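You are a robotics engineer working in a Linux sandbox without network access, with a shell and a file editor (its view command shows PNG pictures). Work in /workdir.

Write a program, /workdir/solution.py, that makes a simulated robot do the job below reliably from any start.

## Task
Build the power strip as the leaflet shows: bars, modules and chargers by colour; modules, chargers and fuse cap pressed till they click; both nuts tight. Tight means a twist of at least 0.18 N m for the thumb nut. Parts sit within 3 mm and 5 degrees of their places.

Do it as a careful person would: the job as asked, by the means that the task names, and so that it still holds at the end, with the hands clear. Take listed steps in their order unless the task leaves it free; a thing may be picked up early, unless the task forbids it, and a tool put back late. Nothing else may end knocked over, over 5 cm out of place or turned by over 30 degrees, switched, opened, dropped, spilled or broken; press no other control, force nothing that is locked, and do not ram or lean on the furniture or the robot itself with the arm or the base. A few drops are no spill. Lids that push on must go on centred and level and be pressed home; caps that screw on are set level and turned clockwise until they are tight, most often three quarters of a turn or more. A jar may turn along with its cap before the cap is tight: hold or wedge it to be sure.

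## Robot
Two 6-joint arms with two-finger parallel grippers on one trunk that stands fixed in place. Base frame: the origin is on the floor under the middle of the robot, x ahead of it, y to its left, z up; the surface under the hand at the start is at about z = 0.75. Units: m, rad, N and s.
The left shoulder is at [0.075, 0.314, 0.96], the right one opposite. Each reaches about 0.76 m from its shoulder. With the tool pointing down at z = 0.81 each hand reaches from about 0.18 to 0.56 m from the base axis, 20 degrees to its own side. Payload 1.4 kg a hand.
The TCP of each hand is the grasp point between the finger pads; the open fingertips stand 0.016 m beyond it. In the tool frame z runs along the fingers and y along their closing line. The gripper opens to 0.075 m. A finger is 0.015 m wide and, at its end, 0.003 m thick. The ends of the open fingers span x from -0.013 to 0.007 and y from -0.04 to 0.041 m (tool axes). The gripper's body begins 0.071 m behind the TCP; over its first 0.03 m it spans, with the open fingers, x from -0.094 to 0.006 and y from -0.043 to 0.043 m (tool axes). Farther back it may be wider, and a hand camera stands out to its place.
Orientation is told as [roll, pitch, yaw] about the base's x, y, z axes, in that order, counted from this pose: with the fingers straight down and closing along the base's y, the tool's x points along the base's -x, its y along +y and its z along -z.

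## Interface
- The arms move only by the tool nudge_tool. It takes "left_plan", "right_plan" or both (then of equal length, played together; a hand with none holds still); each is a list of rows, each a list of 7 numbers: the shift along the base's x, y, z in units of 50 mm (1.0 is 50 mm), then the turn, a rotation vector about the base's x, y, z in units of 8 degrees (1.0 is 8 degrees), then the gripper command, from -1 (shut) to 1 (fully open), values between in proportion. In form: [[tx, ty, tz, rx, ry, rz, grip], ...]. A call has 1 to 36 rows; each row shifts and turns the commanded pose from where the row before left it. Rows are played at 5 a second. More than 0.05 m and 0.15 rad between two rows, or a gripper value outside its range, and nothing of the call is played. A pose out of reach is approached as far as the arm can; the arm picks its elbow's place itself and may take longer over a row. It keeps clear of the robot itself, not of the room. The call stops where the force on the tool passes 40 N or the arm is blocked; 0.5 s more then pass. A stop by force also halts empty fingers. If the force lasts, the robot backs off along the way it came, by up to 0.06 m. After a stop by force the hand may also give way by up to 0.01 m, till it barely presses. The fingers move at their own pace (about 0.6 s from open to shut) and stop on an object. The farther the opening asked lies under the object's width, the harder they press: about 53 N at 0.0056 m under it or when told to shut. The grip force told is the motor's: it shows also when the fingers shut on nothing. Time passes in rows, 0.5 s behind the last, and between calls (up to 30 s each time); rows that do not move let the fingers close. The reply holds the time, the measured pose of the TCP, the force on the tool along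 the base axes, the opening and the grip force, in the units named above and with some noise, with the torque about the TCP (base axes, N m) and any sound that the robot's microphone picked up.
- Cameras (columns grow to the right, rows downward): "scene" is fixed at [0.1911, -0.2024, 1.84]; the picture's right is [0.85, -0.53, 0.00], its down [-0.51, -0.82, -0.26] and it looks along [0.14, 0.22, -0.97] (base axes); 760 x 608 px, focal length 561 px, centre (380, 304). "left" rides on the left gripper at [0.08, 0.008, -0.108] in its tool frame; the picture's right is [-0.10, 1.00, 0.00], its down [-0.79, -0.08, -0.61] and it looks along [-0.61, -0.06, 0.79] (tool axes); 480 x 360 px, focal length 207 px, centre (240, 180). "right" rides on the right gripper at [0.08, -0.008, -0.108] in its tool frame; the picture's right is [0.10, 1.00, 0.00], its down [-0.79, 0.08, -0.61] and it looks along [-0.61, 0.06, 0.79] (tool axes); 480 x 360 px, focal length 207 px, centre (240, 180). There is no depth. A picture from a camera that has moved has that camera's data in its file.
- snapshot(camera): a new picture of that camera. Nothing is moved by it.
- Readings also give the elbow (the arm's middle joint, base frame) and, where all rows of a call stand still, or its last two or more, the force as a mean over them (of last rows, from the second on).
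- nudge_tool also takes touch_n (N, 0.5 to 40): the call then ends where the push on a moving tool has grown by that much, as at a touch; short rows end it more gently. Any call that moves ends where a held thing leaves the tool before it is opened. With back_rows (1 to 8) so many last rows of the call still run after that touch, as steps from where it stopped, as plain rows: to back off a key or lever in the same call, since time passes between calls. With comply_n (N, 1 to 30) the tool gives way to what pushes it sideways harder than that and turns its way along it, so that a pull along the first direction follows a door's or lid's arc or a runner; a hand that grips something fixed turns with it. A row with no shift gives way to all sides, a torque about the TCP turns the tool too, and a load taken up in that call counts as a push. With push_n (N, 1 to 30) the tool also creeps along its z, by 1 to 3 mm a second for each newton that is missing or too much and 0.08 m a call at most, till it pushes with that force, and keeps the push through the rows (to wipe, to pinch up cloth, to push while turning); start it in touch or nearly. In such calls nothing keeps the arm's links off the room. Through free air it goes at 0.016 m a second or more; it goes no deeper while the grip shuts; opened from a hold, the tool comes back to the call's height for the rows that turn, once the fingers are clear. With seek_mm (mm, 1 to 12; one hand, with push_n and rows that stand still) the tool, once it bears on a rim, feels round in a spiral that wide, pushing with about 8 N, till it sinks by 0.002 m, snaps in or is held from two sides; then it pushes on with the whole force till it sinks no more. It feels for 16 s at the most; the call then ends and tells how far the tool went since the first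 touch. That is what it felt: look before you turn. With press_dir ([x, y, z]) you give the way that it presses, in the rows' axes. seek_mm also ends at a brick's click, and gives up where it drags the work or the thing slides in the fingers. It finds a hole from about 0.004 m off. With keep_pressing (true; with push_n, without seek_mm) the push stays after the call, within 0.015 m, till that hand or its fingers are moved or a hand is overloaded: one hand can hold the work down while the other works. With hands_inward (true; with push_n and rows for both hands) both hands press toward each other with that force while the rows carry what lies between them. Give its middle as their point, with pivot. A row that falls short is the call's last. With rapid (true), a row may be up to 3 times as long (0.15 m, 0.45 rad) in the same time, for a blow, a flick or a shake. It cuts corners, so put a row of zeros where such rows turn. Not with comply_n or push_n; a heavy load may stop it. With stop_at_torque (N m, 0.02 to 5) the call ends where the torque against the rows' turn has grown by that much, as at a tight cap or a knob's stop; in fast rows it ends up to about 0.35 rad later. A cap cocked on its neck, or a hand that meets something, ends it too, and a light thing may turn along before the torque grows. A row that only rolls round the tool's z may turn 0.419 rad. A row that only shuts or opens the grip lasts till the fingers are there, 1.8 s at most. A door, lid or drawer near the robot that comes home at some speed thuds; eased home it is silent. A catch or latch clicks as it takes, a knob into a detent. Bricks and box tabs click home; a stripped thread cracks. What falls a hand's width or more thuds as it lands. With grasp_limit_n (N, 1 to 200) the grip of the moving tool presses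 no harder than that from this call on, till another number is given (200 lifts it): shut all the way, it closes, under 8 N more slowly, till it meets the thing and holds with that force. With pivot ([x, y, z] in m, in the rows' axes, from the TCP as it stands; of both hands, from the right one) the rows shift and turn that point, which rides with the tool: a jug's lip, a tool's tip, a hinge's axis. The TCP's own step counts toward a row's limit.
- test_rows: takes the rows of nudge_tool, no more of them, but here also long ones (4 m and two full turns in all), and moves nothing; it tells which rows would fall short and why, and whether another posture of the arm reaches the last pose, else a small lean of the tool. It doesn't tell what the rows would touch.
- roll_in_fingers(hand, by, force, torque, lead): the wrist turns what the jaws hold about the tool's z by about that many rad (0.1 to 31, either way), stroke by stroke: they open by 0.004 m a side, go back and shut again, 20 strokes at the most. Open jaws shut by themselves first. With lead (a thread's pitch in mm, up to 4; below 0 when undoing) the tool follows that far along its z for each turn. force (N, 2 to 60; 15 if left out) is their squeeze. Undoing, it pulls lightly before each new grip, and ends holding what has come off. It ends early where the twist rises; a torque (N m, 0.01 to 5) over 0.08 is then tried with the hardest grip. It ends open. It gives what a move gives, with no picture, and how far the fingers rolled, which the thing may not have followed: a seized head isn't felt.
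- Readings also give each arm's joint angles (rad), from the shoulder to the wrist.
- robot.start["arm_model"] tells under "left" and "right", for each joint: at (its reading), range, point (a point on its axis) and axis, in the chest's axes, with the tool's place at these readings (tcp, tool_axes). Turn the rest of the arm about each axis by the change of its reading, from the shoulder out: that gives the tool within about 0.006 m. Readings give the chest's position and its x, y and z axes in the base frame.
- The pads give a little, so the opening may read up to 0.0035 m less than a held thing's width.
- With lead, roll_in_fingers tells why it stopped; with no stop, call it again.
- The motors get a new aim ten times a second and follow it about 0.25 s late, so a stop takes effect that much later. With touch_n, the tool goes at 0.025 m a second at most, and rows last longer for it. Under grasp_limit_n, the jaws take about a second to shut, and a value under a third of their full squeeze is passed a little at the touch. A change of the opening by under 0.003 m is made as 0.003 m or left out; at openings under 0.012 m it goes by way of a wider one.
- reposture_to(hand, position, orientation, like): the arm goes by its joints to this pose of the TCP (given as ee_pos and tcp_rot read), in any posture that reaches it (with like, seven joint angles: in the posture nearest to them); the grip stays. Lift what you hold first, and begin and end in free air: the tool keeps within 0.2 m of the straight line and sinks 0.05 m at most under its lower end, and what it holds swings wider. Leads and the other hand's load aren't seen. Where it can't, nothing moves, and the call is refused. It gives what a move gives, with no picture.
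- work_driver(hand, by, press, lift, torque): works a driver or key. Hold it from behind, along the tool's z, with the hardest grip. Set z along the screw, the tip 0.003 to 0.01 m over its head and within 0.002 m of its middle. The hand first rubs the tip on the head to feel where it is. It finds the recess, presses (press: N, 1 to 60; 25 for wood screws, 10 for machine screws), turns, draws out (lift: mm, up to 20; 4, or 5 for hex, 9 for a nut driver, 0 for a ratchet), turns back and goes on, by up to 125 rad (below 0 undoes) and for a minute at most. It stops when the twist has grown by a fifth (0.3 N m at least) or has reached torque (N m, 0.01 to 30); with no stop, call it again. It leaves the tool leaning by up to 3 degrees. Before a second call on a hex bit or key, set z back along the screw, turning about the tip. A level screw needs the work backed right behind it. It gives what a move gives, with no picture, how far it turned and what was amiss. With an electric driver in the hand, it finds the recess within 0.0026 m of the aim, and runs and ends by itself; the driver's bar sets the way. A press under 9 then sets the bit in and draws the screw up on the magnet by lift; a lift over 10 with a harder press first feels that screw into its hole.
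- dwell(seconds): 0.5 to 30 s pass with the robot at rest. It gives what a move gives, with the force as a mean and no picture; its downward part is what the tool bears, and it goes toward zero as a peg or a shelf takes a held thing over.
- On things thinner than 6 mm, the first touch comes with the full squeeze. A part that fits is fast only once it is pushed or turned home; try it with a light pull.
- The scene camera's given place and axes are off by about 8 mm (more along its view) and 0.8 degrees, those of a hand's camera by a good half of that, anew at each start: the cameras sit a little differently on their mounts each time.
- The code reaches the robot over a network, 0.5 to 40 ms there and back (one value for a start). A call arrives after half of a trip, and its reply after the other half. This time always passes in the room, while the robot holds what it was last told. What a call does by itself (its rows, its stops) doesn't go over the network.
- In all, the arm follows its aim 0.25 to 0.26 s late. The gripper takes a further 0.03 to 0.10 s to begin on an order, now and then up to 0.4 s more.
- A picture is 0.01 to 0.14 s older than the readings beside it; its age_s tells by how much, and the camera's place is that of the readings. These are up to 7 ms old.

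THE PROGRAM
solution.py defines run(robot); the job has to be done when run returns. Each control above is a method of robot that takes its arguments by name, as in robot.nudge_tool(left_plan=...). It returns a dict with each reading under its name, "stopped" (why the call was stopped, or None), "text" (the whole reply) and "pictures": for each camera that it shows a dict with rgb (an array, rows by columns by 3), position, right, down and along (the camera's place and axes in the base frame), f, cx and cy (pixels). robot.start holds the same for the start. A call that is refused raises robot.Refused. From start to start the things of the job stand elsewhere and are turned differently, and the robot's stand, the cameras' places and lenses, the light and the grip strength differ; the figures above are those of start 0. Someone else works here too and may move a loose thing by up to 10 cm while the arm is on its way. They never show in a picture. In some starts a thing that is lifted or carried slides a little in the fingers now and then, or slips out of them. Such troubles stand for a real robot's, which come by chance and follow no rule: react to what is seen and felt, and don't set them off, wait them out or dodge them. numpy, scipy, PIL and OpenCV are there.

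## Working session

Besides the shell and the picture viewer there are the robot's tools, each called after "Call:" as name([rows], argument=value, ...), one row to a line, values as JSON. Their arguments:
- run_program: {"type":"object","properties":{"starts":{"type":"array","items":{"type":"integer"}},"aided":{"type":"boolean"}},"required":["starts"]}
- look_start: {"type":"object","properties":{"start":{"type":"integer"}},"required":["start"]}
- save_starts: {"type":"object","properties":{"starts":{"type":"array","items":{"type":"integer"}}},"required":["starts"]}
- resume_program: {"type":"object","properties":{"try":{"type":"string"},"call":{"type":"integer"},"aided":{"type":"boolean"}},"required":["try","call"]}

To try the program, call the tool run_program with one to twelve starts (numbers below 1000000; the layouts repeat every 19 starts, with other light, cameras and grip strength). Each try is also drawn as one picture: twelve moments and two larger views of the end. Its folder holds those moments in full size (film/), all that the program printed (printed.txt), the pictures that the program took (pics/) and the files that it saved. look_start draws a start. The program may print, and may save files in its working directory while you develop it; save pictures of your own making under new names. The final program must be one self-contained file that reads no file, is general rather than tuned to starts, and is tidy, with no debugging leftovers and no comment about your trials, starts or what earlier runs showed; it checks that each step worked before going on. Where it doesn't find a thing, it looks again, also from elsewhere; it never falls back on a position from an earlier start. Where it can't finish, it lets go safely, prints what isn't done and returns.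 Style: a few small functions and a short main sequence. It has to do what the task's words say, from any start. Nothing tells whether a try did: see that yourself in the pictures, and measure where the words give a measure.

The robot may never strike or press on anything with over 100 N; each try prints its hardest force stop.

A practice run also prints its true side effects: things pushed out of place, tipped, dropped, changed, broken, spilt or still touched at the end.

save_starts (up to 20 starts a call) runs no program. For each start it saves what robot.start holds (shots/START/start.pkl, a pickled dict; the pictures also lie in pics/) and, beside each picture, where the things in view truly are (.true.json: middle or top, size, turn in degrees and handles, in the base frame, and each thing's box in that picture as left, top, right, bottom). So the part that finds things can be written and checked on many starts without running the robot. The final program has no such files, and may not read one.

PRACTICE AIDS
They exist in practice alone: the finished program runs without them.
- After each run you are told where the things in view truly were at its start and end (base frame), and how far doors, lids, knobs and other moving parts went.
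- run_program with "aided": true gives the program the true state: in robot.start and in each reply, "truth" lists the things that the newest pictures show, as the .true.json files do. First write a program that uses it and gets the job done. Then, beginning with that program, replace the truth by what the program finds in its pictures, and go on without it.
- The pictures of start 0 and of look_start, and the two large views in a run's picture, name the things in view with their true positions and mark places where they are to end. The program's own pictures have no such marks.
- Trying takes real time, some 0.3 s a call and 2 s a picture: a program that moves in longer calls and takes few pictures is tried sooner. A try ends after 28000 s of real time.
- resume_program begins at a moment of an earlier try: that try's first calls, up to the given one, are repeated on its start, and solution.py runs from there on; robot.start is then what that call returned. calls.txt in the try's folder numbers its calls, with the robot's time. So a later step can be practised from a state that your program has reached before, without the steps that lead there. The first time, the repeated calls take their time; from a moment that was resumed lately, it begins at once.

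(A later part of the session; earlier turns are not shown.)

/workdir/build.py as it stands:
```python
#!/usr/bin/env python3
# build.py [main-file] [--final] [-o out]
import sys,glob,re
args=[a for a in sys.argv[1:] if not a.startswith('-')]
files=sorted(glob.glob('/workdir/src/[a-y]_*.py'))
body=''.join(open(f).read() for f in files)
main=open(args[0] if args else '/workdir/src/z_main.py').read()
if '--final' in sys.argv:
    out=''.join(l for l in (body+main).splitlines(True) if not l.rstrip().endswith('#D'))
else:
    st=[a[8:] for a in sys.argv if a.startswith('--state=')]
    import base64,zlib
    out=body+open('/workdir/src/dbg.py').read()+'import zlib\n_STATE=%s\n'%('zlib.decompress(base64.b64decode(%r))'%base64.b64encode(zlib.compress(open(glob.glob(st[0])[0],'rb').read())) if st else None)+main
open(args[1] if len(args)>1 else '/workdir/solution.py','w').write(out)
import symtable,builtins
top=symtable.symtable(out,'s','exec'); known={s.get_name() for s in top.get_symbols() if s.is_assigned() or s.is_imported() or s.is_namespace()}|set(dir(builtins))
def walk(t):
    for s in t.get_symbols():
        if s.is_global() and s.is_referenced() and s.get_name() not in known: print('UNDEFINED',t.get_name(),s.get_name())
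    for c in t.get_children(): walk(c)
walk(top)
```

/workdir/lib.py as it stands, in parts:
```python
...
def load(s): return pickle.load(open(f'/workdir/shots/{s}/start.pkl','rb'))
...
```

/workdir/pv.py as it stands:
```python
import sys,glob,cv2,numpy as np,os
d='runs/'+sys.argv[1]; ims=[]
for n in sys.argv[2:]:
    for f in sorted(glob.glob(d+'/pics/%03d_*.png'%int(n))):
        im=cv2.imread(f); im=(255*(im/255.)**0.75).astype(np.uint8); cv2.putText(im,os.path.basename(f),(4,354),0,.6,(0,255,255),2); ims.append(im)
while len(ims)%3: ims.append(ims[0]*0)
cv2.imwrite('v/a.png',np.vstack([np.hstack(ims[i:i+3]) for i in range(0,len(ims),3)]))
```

```bash
cd /workdir && python3 pv.py 067_start284 141 146 153 165 167 169; python3 - <<'EOF'
import json,glob,os
for d in ('067_start284','066_start257'):
    L=[l.split() for l in open('/workdir/runs/%s/calls.txt'%d)]
    fs=sorted(glob.glob('/workdir/runs/%s/pics/*.png'%d),key=lambda f:int(os.path.basename(f).split('_')[0]))[3:]
    k=0;out=[]
    for l in L:
        if l[-1]=='snapshot':
            l.append(os.path.basename(fs[k])+str(json.load(open(fs[k][:-3]+'json'))['position'])); k+=1
        out.append(' '.join(l))
    a,b=((108,140) if '284' in d else (86,116))
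    print('\n'.join(out[a:b])); print()
EOF
```

```text
109 167.0 s snapshot 127_left.png[0.5162, 0.1456, 0.8519]
110 167.2 s snapshot 128_right.png[0.4204, -0.2711, 0.9773]
111 168.3 s nudge_tool
112 169.9 s nudge_tool
113 171.0 s nudge_tool
114 171.1 s snapshot 132_left.png[0.5158, 0.1453, 0.849]
115 171.3 s snapshot 133_right.png[0.4204, -0.2711, 0.9773]
116 172.6 s nudge_tool
117 174.2 s nudge_tool
118 174.2 s snapshot 137_left.png[0.5169, 0.1452, 0.8962]
119 174.4 s snapshot 138_right.png[0.4204, -0.2711, 0.9773]
120 179.1 s nudge_tool
121 181.6 s nudge_tool
122 181.6 s snapshot 141_left.png[0.6571, 0.3131, 0.8556]
123 182.8 s nudge_tool
124 183.8 s nudge_tool
125 184.7 s nudge_tool
126 184.8 s snapshot 146_left.png[0.6685, 0.3136, 0.8359]
127 186.0 s nudge_tool
128 187.5 s nudge_tool
129 189.7 s nudge_tool
130 191.7 s nudge_tool
131 192.6 s nudge_tool
132 192.6 s snapshot 153_left.png[0.6746, 0.314, 0.8335]
133 195.1 s nudge_tool
134 196.0 s nudge_tool
135 197.2 s nudge_tool
136 198.7 s nudge_tool
137 203.3 s nudge_tool
138 208.1 s nudge_tool
139 208.2 s snapshot 161_right.png[0.3642, -0.0824, 1.0424]
140 212.8 s nudge_tool

87 150.9 s snapshot 103_right.png[0.3708, -0.1326, 0.9711]
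88 152.0 s nudge_tool
89 153.3 s nudge_tool
90 154.4 s nudge_tool
91 154.4 s snapshot 107_left.png[0.4726, 0.2009, 0.8839]
92 154.7 s snapshot 108_right.png[0.3708, -0.1326, 0.9711]
93 156.0 s nudge_tool
94 157.5 s nudge_tool
95 157.5 s snapshot 112_left.png[0.4751, 0.201, 0.9293]
96 157.7 s snapshot 113_right.png[0.3708, -0.1326, 0.9711]
97 163.7 s nudge_tool
98 166.0 s nudge_tool
99 166.0 s snapshot 117_left.png[0.6331, 0.361, 0.9132]
100 167.2 s nudge_tool
101 167.3 s snapshot 119_left.png[0.6391, 0.3578, 0.8919]
102 168.5 s nudge_tool
103 169.6 s nudge_tool
104 171.8 s nudge_tool
105 173.7 s nudge_tool
106 174.7 s nudge_tool
107 174.7 s snapshot 125_left.png[0.6471, 0.3547, 0.8897]
108 177.0 s nudge_tool
109 177.9 s nudge_tool
110 179.0 s nudge_tool
111 180.7 s nudge_tool
112 183.9 s nudge_tool
113 183.9 s snapshot 132_left.png[0.416, 0.2583, 1.0031]
114 186.1 s nudge_tool
115 186.1 s snapshot 134_left.png[0.357, 0.072, 1.0358]
116 189.3 s nudge_tool
```

View /workdir/v/a.png

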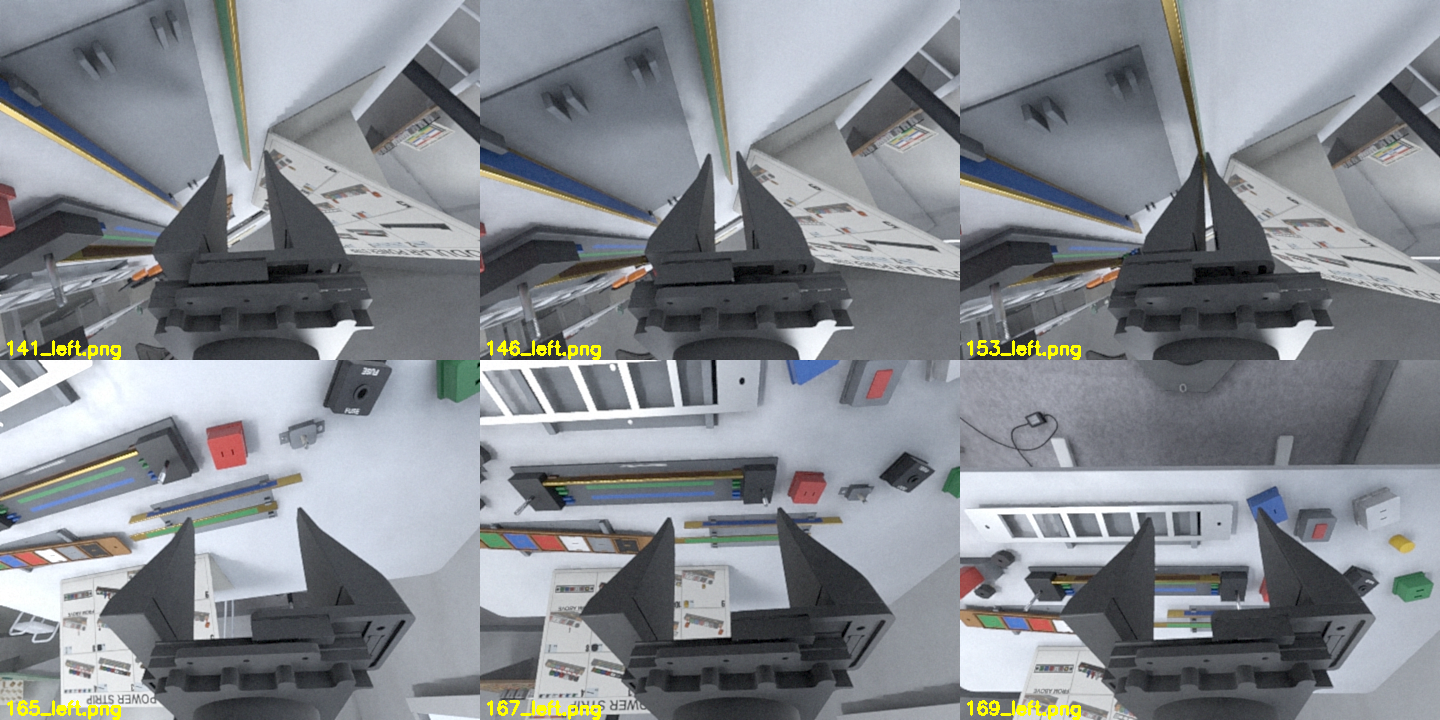

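```bash
cd /workdir && for f in runs/0[3-6]*/log.txt; do awk -v F=$f '/===== install/{p=$3" "$4} /^#/{t=$2} /in hand/{t0=t} /left the|leaves the|slipped/{print F, p, "dt", t-t0, $0}' $f; done | sed -E 's/ +/ /g; s/lag .*w / w /' | cut -c1-210 | grep -v -E "runs/04[134]_"
```

```text
runs/032_start64/log.txt dt 195 #104 195.0 l 7 at [502.5 319.6 776.7]  w the measured one
runs/032_start64/log.txt dt 245.6 #137 245.6 l 2 {'grasp_limit_n': 200} at [499.1 315.7 768. ]  w the measured one
runs/032_start64/log.txt dt 261.8 #149 261.8 l 7 at [500.4 321. 776.9]  w the measured one
runs/034_start83/log.txt green bar dt 193.7 #108 193.7 l 7 at [503. 319.8 781.5]  w the measured one
runs/034_start83/log.txt green bar dt 228 #128 228.0 l 7 at [502.2 317.9 781.3]  w the measured one
runs/034_start83/log.txt green bar dt 265.3 #148 265.3 l 7 at [500.7 314.6 783.9]  w the measured one
runs/034_start83/log.txt green bar dt 298.6 #169 298.6 l 7 at [500.8 319.8 783.6]  w the measured one
runs/034_start83/log.txt green bar dt 334.3 #190 334.3 l 7 at [500.2 318.8 783.3]  w the measured one
runs/034_start83/log.txt green bar dt 369.2 #210 369.2 l 7 at [498.6 319.9 782.8]  w the measured one
runs/034_start86/log.txt green bar dt 183.2 #112 183.2 l 2 {'grasp_limit_n': 6} at [680.4 267.2 783.4]  w the measured one
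runs/036_start102/log.txt green bar dt 198.8 #111 198.8 l 7 at [507.1 317.2 782.6]  w the measured one
runs/036_start102/log.txt green bar dt 237.8 #136 237.8 l 7 at [500.2 314.8 782.4]  w the measured one
runs/036_start102/log.txt green bar dt 279.5 #158 279.5 l 7 at [500.3 311.2 786.1]  w the measured one
runs/036_start102/log.txt green bar dt 316.1 #182 316.1 l 7 at [499.3 317.1 783.3]  w the measured one
runs/036_start102/log.txt green bar dt 353.4 #204 353.4 l 7 at [498.5 316.1 781.6]  w the measured one
runs/036_start102/log.txt green bar dt 392.8 #228 392.8 l 7 at [499.8 315.5 781.7]  w the measured one
runs/036_start98/log.txt end block dt 845.3 #632 845.3 r 21 at [ 388.9 -354.7 852.2]  w the measured one
runs/036_start99/log.txt blue bar dt 258.5 #164 258.5 l 16 at [442.6 196.2 831.2]  w the measured one
runs/036_start99/log.txt red charger dt 1980 #1274 1980.0 l 44 at [411.5 -73. 879.8]  w the measured one
runs/038_start116/log.txt red module dt 473.6 #396 473.6 l 30 at [422.5 177.7 835.4]  w the measured one
runs/039_start136/log.txt green bar dt 197.4 #116 197.4 l 53 at [433.1 -13.3 870.5]  w the measured one
runs/039_start140/log.txt brown bar dt 156.9 #72 156.9 l 3 at [349. 62.1 797.4]  w the measured one
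runs/042_start199/log.txt deck dt 284.9 #219 284.9 r 17 at [553.6 -68. 837.9]  w the measured one
runs/045_start204/log.txt deck dt 286.4 #257 286.4 r 20 at [453.5 -92.5 868.8]  w the measured one
runs/045_start204/log.txt end block dt 815.5 #613 815.5 r 47 at [ 375.1 -393.6 851.2]  w the measured one
runs/045_start205/log.txt end block dt 726.4 #653 726.4 r 7 at [ 286.2 -402.1 801.8]  w the measured one
runs/045_start207/log.txt white module dt 393.6 #337 393.6 l 14 at [287.6 248.7 827.1]  w the measured one
runs/045_start208/log.txt red module dt 446 #369 446.0 l 7 at [533. 218.2 808.7]  w the measured one
runs/047_start212/log.txt blue bar dt 257.5 #173 257.5 l 53 at [538.6 36.3 860.7]  w the measured one
runs/047_start216/log.txt green bar dt 198.3 #127 198.3 l 7 at [506.6 316.4 785.4]  w the measured one
runs/047_start216/log.txt green bar dt 234.5 #149 234.5 l 7 at [503.2 315.7 786.2]  w the measured one
runs/047_start216/log.txt green bar dt 275.2 #171 275.2 l 7 at [501.6 311.4 782.9]  w the measured one
runs/047_start216/log.txt green bar dt 311.6 #195 311.6 l 7 at [499.7 319.5 784.2]  w the measured one
runs/047_start216/log.txt green bar dt 347.7 #217 347.7 l 7 at [500.7 315.3 782.8]  w the measured one
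runs/047_start216/log.txt green bar dt 394.9 #245 394.9 l 7 at [499.8 316.5 785.7]  w the measured one
runs/047_start216/log.txt green bar dt 433.5 #268 433.5 l 7 at [498.7 312.6 784.8]  w the measured one
runs/048_start216/log.txt dt 220.4 #150 220.4 l 3 at [506. 316.4 783.4]  w the measured one
runs/048_start216/log.txt dt 235.4 #165 235.4 l 5 at [498.4 314.6 798.1]  w the measured one
runs/048_start216/log.txt dt 274 #206 274.0 l 2 at [495.1 315.2 772.1]  w the measured one
runs/048_start216/log.txt dt 294.9 #223 294.9 l 5 at [494.2 315.1 777. ]  w the measured one
runs/048_start216/log.txt dt 381 #310 381.0 l 5 at [519.1 270.6 777. ]  w the measured one
runs/049_start216/log.txt dt 256.5 #168 256.5 l 2 at [494.4 315.4 772. ]  w the measured one
runs/049_start216/log.txt dt 326.9 #222 326.9 l 2 at [495.6 314.5 777.1]  w the measured one
runs/049_start216/log.txt dt 601.7 #418 601.7 l 3 at [496.5 268.7 777.6]  w the measured one
runs/049_start216/log.txt dt 689.5 #485 689.5 l 2 at [493.1 312.7 774.6]  w the measured one
runs/049_start216/log.txt dt 750.4 #533 750.4 l 3 at [495.6 312.4 779.9]  w the measured one
runs/049_start216/log.txt dt 848.4 #606 848.4 l 13 at [491.1 303.3 791.5]  w the measured one
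runs/051_start136/log.txt green bar dt 134.7 #65 134.7 l 7 at [607.7 257.7 789.2]  w the measured one
runs/054_start229/log.txt green bar dt 182.7 #122 182.7 l 14 at [625.2 149.6 838. ]  w the measured one
runs/055_start191/log.txt green bar dt 175.3 #108 175.3 l 5 at [686.2 237.5 821.8]  w the measured one
runs/055_start218/log.txt green bar dt 189.9 #134 189.9 l 14 at [563. 113.9 830.2]  w the measured one
runs/057_start195/log.txt green bar dt 178.7 #110 178.7 l 14 at [541.9 -7.5 835.1]  w the measured one
runs/057_start195/log.txt green bar dt 267.8 #149 267.8 l 6 at [684.4 176.7 823. ]  w the measured one
runs/057_start43/log.txt green bar dt 172.7 #105 172.7 l 5 at [692.6 179.6 822.9]  w the measured one
runs/058_start153/log.txt green bar dt 178.7 #111 178.7 l 17 at [633.4 187.2 822.8]  w the measured one
runs/058_start195/log.txt green bar dt 307.9 #331 307.9 l 12 at [671.2 230.7 792.7]  w the measured one
runs/058_start195/log.txt green bar dt 351.5 #358 351.5 l 16 at [556.1 16.5 867.2]  w the measured one
runs/058_start195/log.txt green bar dt 433.6 #394 433.6 l 12 at [657.4 244. 790.6]  w the measured one
runs/058_start195/log.txt green bar dt 471.6 #418 471.6 l 12 at [655.7 234.4 791.5]  w the measured one
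runs/058_start195/log.txt green bar dt 510.3 #442 510.3 l 12 at [654.6 245.2 791.7]  w the measured one
runs/058_start195/log.txt green bar dt 564.1 #478 564.1 l 12 at [665.5 237.8 794. ]  w the measured one
runs/058_start214/log.txt brown bar dt 141.1 #68 141.1 l 17 at [509.7 -2.6 811.8]  w the measured one
runs/058_start214/log.txt green bar dt 476.4 #472 476.4 l 17 at [621.2 125.9 829.2]  w the measured one
runs/058_start214/log.txt green bar dt 522.9 #496 522.9 l 12 at [657.4 258.6 795.6]  w the measured one
runs/058_start214/log.txt green bar dt 566.9 #522 566.9 l 13 at [655.2 274.4 797.5]  w the measured one
runs/058_start214/log.txt green bar dt 618.6 #556 618.6 l 12 at [659.5 289. 791.3]  w the measured one
runs/058_start214/log.txt green bar dt 674.8 #594 674.8 l 12 at [653.2 286.1 789.9]  w the measured one
runs/058_start24/log.txt brown bar dt 136.4 #65 136.4 l 12 at [635.9 245. 793.7]  w the measured one
runs/058_start24/log.txt brown bar dt 242 #139 242.0 r 6 at [645.2 61.1 793. ]  w the measured one
runs/058_start24/log.txt green bar dt 357.6 #224 357.6 l 17 at [560.9 16.4 862.1]  w the measured one
runs/058_start24/log.txt green bar dt 442.9 #262 442.9 l 12 at [653. 281.6 796.3]  w the measured one
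runs/058_start24/log.txt green bar dt 480.1 #285 480.1 l 12 at [646.8 280.9 793.5]  w the measured one
runs/058_start43/log.txt brown bar dt 134.1 #63 134.1 l 7 at [633.4 232.7 824.7]  w the measured one
runs/058_start43/log.txt green bar dt 324.5 #200 324.5 l 17 at [572.3 36.5 833.8]  w the measured one
runs/058_start43/log.txt green bar dt 405 #236 405.0 l 12 at [653.8 290.4 788.2]  w the measured one
runs/058_start43/log.txt green bar dt 441.9 #260 441.9 l 12 at [646.9 300.8 791.5]  w the measured one
runs/058_start43/log.txt green bar dt 479.2 #284 479.2 l 12 at [639.4 275. 784.5]  w the measured one
runs/059_start195/log.txt dt 126.6 #59 126.6 l 12 at [675.3 174.1 803. ]  w the measured one
runs/059_start214/log.txt dt 126.2 #58 126.2 l 12 at [675.2 172.5 820.5]  w the measured one
runs/059_start24/log.txt dt 130.3 #60 130.3 l 12 at [675.2 176.2 811. ]  w the measured one
runs/059_start43/log.txt dt 128 #59 128.0 l 12 at [675.1 174.7 820.3]  w the measured one
runs/060_start195/log.txt dt 127.1 #59 127.1 l 7 at [675.6 177.2 804.9]  w the measured one
runs/060_start214/log.txt dt 129.4 #60 129.4 l 7 at [675.9 180.1 806.7]  w the measured one
runs/060_start24/log.txt dt 130.5 #61 130.5 l 7 at [674.8 178.2 805.5]  w the measured one
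runs/060_start43/log.txt dt 131.1 #62 131.1 l 7 at [674.2 181.4 805.2]  w the measured one
runs/063_start231/log.txt white module dt 459.6 #370 459.6 l 35 at [333.2 378.1 820.5]  w the measured one
runs/063_start231/log.txt end block dt 800.3 #609 800.3 r 7 at [ 324.3 -414.5 801.5]  w the measured one
runs/063_start234/log.txt white module dt 437.7 #372 437.7 l 7 at [333.8 434.2 807. ]  w the measured one
runs/063_start236/log.txt end block dt 687.9 #567 687.9 r 28 at [ 402.4 -356.2 845.8]  w the measured one
runs/063_start236/log.txt end block dt 760.3 #596 760.3 r 16 at [ 372.8 -363. 827.6]  w the measured one
runs/063_start236/log.txt end block dt 841.6 #625 841.6 r 42 at [ 360.6 -318.9 837.5]  w the measured one
runs/065_start261/log.txt grey module dt 367.7 #326 367.7 l 32 at [395.2 179.4 833.7]  w the measured one
runs/065_start261/log.txt green module dt 648.7 #546 648.7 l 24 at [296. 117.5 800.4]  w the measured one
runs/065_start262/log.txt white module dt 412.3 #340 412.3 l 19 at [267.4 371.6 800.7]  w the measured one
runs/065_start262/log.txt white module dt 481.9 #369 481.9 l 35 at [345. 283.7 831.9]  w the measured one
runs/065_start262/log.txt white module dt 557.4 #399 557.4 l 27 at [373.1 227.8 867.1]  w the measured one
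runs/065_start263/log.txt blue module dt 529.4 #447 529.4 l 7 at [321.7 336.5 811.2]  w the measured one
runs/065_start267/log.txt white charger dt 1682.2 #1163 1682.2 r 35 at [ 625.4 -411.4 802.3]  w the measured one
```

```bash
cd /workdir && cat exp/m_bg.py; cat src/dbg.py; cat exp/m_drop2.py; rm -rf runs/0[0-4]*/pics runs/05*/pics runs/060*/pics runs/061*/pics runs/062*/pics runs/063*/pics runs/064* runs/065*/pics; df -h . | tail -1; ./st 065_start265 'install green bar' 22
```

```text
def run(robot):
    robot = Spy(robot)
    try:
        rig = Rig(robot); assert attempt(rig, take_stock); rig.steps = leaflet_steps(rig)
        rig.steps = rig.steps[:2]; keep('stock', rig)
        print([s[0].name for s in rig.steps], attempt(rig, install_next, rig.steps), attempt(rig, install_next, rig.steps))
    except Exception as e:
        import traceback; note(traceback.format_exc()); print('EXC', repr(e)[:200])
    __import__('sys').stdout.flush(); __import__('sys').tracebacklimit = 0; raise SystemError('experiment')
import pickle, copy
_LOG = []
_TW = []
_SHOTS = []
np.set_printoptions(precision=1, suppress=True, linewidth=200)
def note(*a):
    if not _LOG: _LOG.append(open('log.txt', 'w'))
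    a = [(x / doubt(1, 1)) if isinstance(x, np.ndarray) and x.shape == (6,) else round(float(x), 4) if isinstance(x, (float, np.floating)) else x for x in a]
    print(*a, file=_LOG[0], flush=True)
_CALLS = [0]
_TRUTH = {}
class Spy:
    def __init__(s, r): s.r = r; s.start = r.start; s.Refused = r.Refused
    def __getattr__(s, n):
        def f(**k):
            _CALLS[0] += 1
            r = getattr(s.r, n)(**k)
            if 'truth' in r: _TRUTH['t'] = r['truth']
            return r
        return f
def played(arm, rows, options, reply):
    extra = [l for l in reply['text'].split('\n') if not l.startswith(('left_', 'right_', 'chest', 'clock', 'left joints', 'right joints'))]
    note('#%d' % _CALLS[0], reply['clock'], arm.name[0], len(rows), options or '', 'at', arm.where()[:3, 3] * 1e3, 'lag', gap(arm.aim, arm.reading)[:3] * 1e3, 'F', arm.force, 'w', arm.width * 1e3, *(['felt', gap(arm.felt_aim(), arm.aim)] if size(gap(arm.felt_aim(), arm.aim)[:3]) > 0.009 else []), *extra)
def shot(rig, arm, picture):
    w = rig.world
    _SHOTS.append(dict(call=_CALLS[0], arm=arm.name, pic={**picture, 'rgb': cv2.imencode('.png', picture['rgb'])[1]}, truth=_TRUTH.get('t'), cov=w.cov.astype(np.float64),
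        arms=[{k: copy.copy(v) if k != 'held' else (w.parts.index(v) if v else None) for k, v in a.__dict__.items()} for a in w.arms],
        parts=[dict(name=p.name, local=p.local.copy(), slot=p.slot, parent=None if p.parent is None else (w.arms + w.parts).index(p.parent)) for p in w.parts]))
    note('#%d' % _CALLS[0], 'shot', len(_SHOTS) - 1, arm.name)
    with open('shots.pkl', 'ab') as f: pickle.dump(_SHOTS[-1], f)
    _SHOTS[-1] = None


import io, base64
class _P(pickle.Pickler):
    def persistent_id(s, o):
        if isinstance(o, type) and globals().get(o.__name__) is o and o.__module__ == World.__module__: return ('g', o.__name__)
        if o is SHADED_BAR: return ('g', 'SHADED_BAR')
        if o is FALLEN_FUSE: return ('g', 'FALLEN_FUSE')
        if isinstance(o, Shape): return ('s', [k for k, v in SHAPES.items() if v is o][0])
        if isinstance(o, Spy): return ('r', 0)
def keep(name, *state):
    with open('state_%d_%s.pkl' % (_CALLS[0], name.replace(' ', '_')), 'wb') as f: _P(f).dump((_CALLS[0], state))
    import resource; note('KEEP', _CALLS[0], name, 'RSS', resource.getrusage(resource.RUSAGE_SELF).ru_maxrss // 1024, 'cpu', round(time.process_time()))
def revive(robot, data):
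    class U(pickle.Unpickler):
        def persistent_load(s, p): return globals()[p[1]] if p[0] == 'g' else SHAPES[p[1]] if p[0] == 's' else robot
    _CALLS[0], state = U(io.BytesIO(data)).load()
    return state
_NM = {'strip chassis': 'chassis', 'module deck': 'deck', 'fuse module': 'black module', 'lamp module': 'grey module', 'usb module': 'green module', 'cartridge fuse': 'fuse'}
def _nm(n): return _NM.get(n, n.replace(' bus', '').replace(' socket', '').replace(' test', ''))
def told(part):
    c = apply(part.where(), (part.shape.low + part.shape.high) / 2)
    m = sorted([t for t in _TRUTH.get('t') or [] if _nm(t['name']) == part.name], key=lambda t: size(c - t['centre']))
    note('  TRUE', part.name, 'est', c * 1e3, round(heading(part.where()[:3, 0]), 1), 'true', {k: v for k, v in m[0].items() if k not in ('name', 'box')} if m else None)

_DROP = {}
def inject(rig, arm, part, T):
    rng = _DROP.get('rng')
    if not rng or part.kind not in _DROP['kinds'] or part.failed or rng.random() > _DROP['p']: return
    park(rig, rig.other(arm)); joints = route(rig.world, arm, T)
    k = int(rng.integers(5, 10))
    aims = [arm.aim]
    for q in joints[:k + 2]: aims += lerp(aims[-1], moved(forward(arm.side, q), arm.trim), 0.049, 0.149)
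    steps = [gap(b, a) for a, b in zip(aims, aims[1:])]
    if len(steps) > 30: rig.send(arm, steps[:-30][:36]); steps = steps[-30:]
    rows = [[*map(float, s / doubt(50, 8)), -1.0 if i < len(steps) - 3 else float(min(2 * (arm.held_width + 0.006) / OPEN - 1, 1))] for i, s in enumerate(steps)]
    rig.world.read(rig.robot.nudge_tool(**{arm.name + '_plan': rows})); arm.aim = aims[-1]
    rig.grip(arm, 0)
    note('DROP', part.name, k, len(joints), part.where()[:3, 3] * 1e3, 'on chassis', (inv(rig.chassis.where()) @ part.where())[:3, 3] * 1e3, arm.width)
    rig.robot.snapshot(camera='scene'); told(part); rig.view(arm); told(part)
    raise Trouble('dropped')
def run(robot):
    robot = Spy(robot)
    try:
        if _STATE: rig, = revive(robot, _STATE)
        else:
            rig = Rig(robot); assert attempt(rig, 'survey', take_stock); rig.steps = leaflet_steps(rig); keep('stock', rig); note('MISSING', [p.name for p in rig.kit if p not in rig.world.parts])
        rng = np.random.default_rng(int(robot.start['pictures']['scene']['rgb'].sum()))
        _DROP.update(rng=rng, p=0.9, kinds=('bar', 'deck', 'plate', 'fuse', 'cap'))
        full = rng.random() < 0.5
        rig.steps = [s for s in rig.steps if s[0].kind in ('bar', 'deck', 'fuse', 'cap') + ('block', 'plate') * full or s[0].name == 'black module']
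        while rig.steps:
            part, places = rig.steps[0]
            note('===== install', part.name)
            if not attempt(rig, part.name, install, part, places):
                print('FAILED', part.name); note('FAILED', part.name); attempt(rig, 'hands', withdraw); _DROP['f'] = _DROP.get('f', 0) + 1
                if _DROP['f'] > 2: break
            rig.steps.pop(0); keep(part.name, rig)
        attempt(rig, 'hands', withdraw)
        print('left', len(rig.steps), rig.steps[:1] and rig.steps[0][0].name)
    except Exception as e:
        import traceback; note(traceback.format_exc()); print('EXC', repr(e)[:200])
/dev/vda        252G   26G   56G  32% /
===== install green bar
way green bar 26.0161 [(0, 4272, 3)] 4 2
#102 163.9 r 14 at [262.4 -480.7 948.7] lag [-3.5 -0.3 1.1] F [0.6 -0.3 -0.2] w 20.0
#103 166.5 l 10 at [676.5 256.5 814. ] lag [-0.6 -0.5 -4.5] F [0.8 -0.1 0.5] w 28.2
#105 167.8 l 3 at [686.4 257.3 796.2] lag [1.6 -0.7 -1.8] F [-2.5 -0.2 0.8] w 17.3
#107 169.2 l 4 at [697.9 256.6 774.9] lag [-1. 1.3 -4. ] F [-2.7 0.1 0.2] w 17.3
#108 170.3 l 3 at [697.6 256.7 771. ] lag [-9.7 0.6 -22.3] F [0.7 0.9 4.1] w 17.3 felt [-13.3 2.3 -10.3 0. 3.7 0.6]
 TRUE green bar est [712.9 188.9 759.6] 97.8 true None
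#110 172.6 l 2 {G: 6} at [698. 257.6 768.7] lag [-9.7 0.4 -19.8] F [-1.3 0.2 3. ] w 2.9
#111 174.5 l 7 at [694.2 257.6 790.2] lag [4.8 -0.1 12.8] F [-5.2 0. -0.2] w 2.9 felt [-3.8 0.3 -11.2 0.1 1.6 0.1]
#112 175.4 l 2 {G: 200} at [694.9 257.8 792.2] lag [4.1 -0.8 10.8] F [2. 0.4 -1.3] w 2.2
 TRUE green bar est [708.5 189.4 782.4] 97.8 true None
in hand [-1.2 -0.6 0.6 0.6 -0.2 0.1] 0.0022
#114 179.1 l 15 at [531.6 42.9 813.3] lag [1.3 -2.6 3.2] F [-0.4 0.2 -0.1] w 2.2
#115 182.9 r 16 at [537.9 -249.5 889.5] lag [3.1 0.6 -0.7] F [-3.3 -0.2 -0.5] w 20.0
#120 184.8 l 3 at [536.3 42.8 804.4] lag [0.5 -0.7 -1.5] F [0.3 -1.5 -0.9] w 2.2
 off 36.2 [-1.4 0.7 26. 0.1 0.5 0.1] [0. -0.] False [0.3 -1.5 -0.9]
#123 186.4 l 3 at [535.5 42.1 800.7] lag [0.3 -2.3 0. ] F [0.5 -1. -0.8] w 2.2
 off 27.1 [-0.7 -0.2 22.7 0. 0.2 -0. ] [0. -0.] False [0.5 -1. -0.8]
#126 187.9 l 3 at [535.4 42. 795.2] lag [0.7 -2.1 1.7] F [1.6 0.2 -1.2] w 2.2
 off 23.0 [-0.5 -0.1 17.2 0. 0.1 0.1] [0. 0.] False [1.6 0.2 -1.2]
#129 189.4 l 3 at [535.3 41.6 790.3] lag [1.8 -2.4 1.2] F [-3.4 1.5 -1. ] w 2.2
```

```bash
cd /workdir && export OMP_NUM_THREADS=1 && python3 build.py exp/m_bg.py solution.py && cp /tmp/final_066.py final_066.py
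```

```text
(no output)
```

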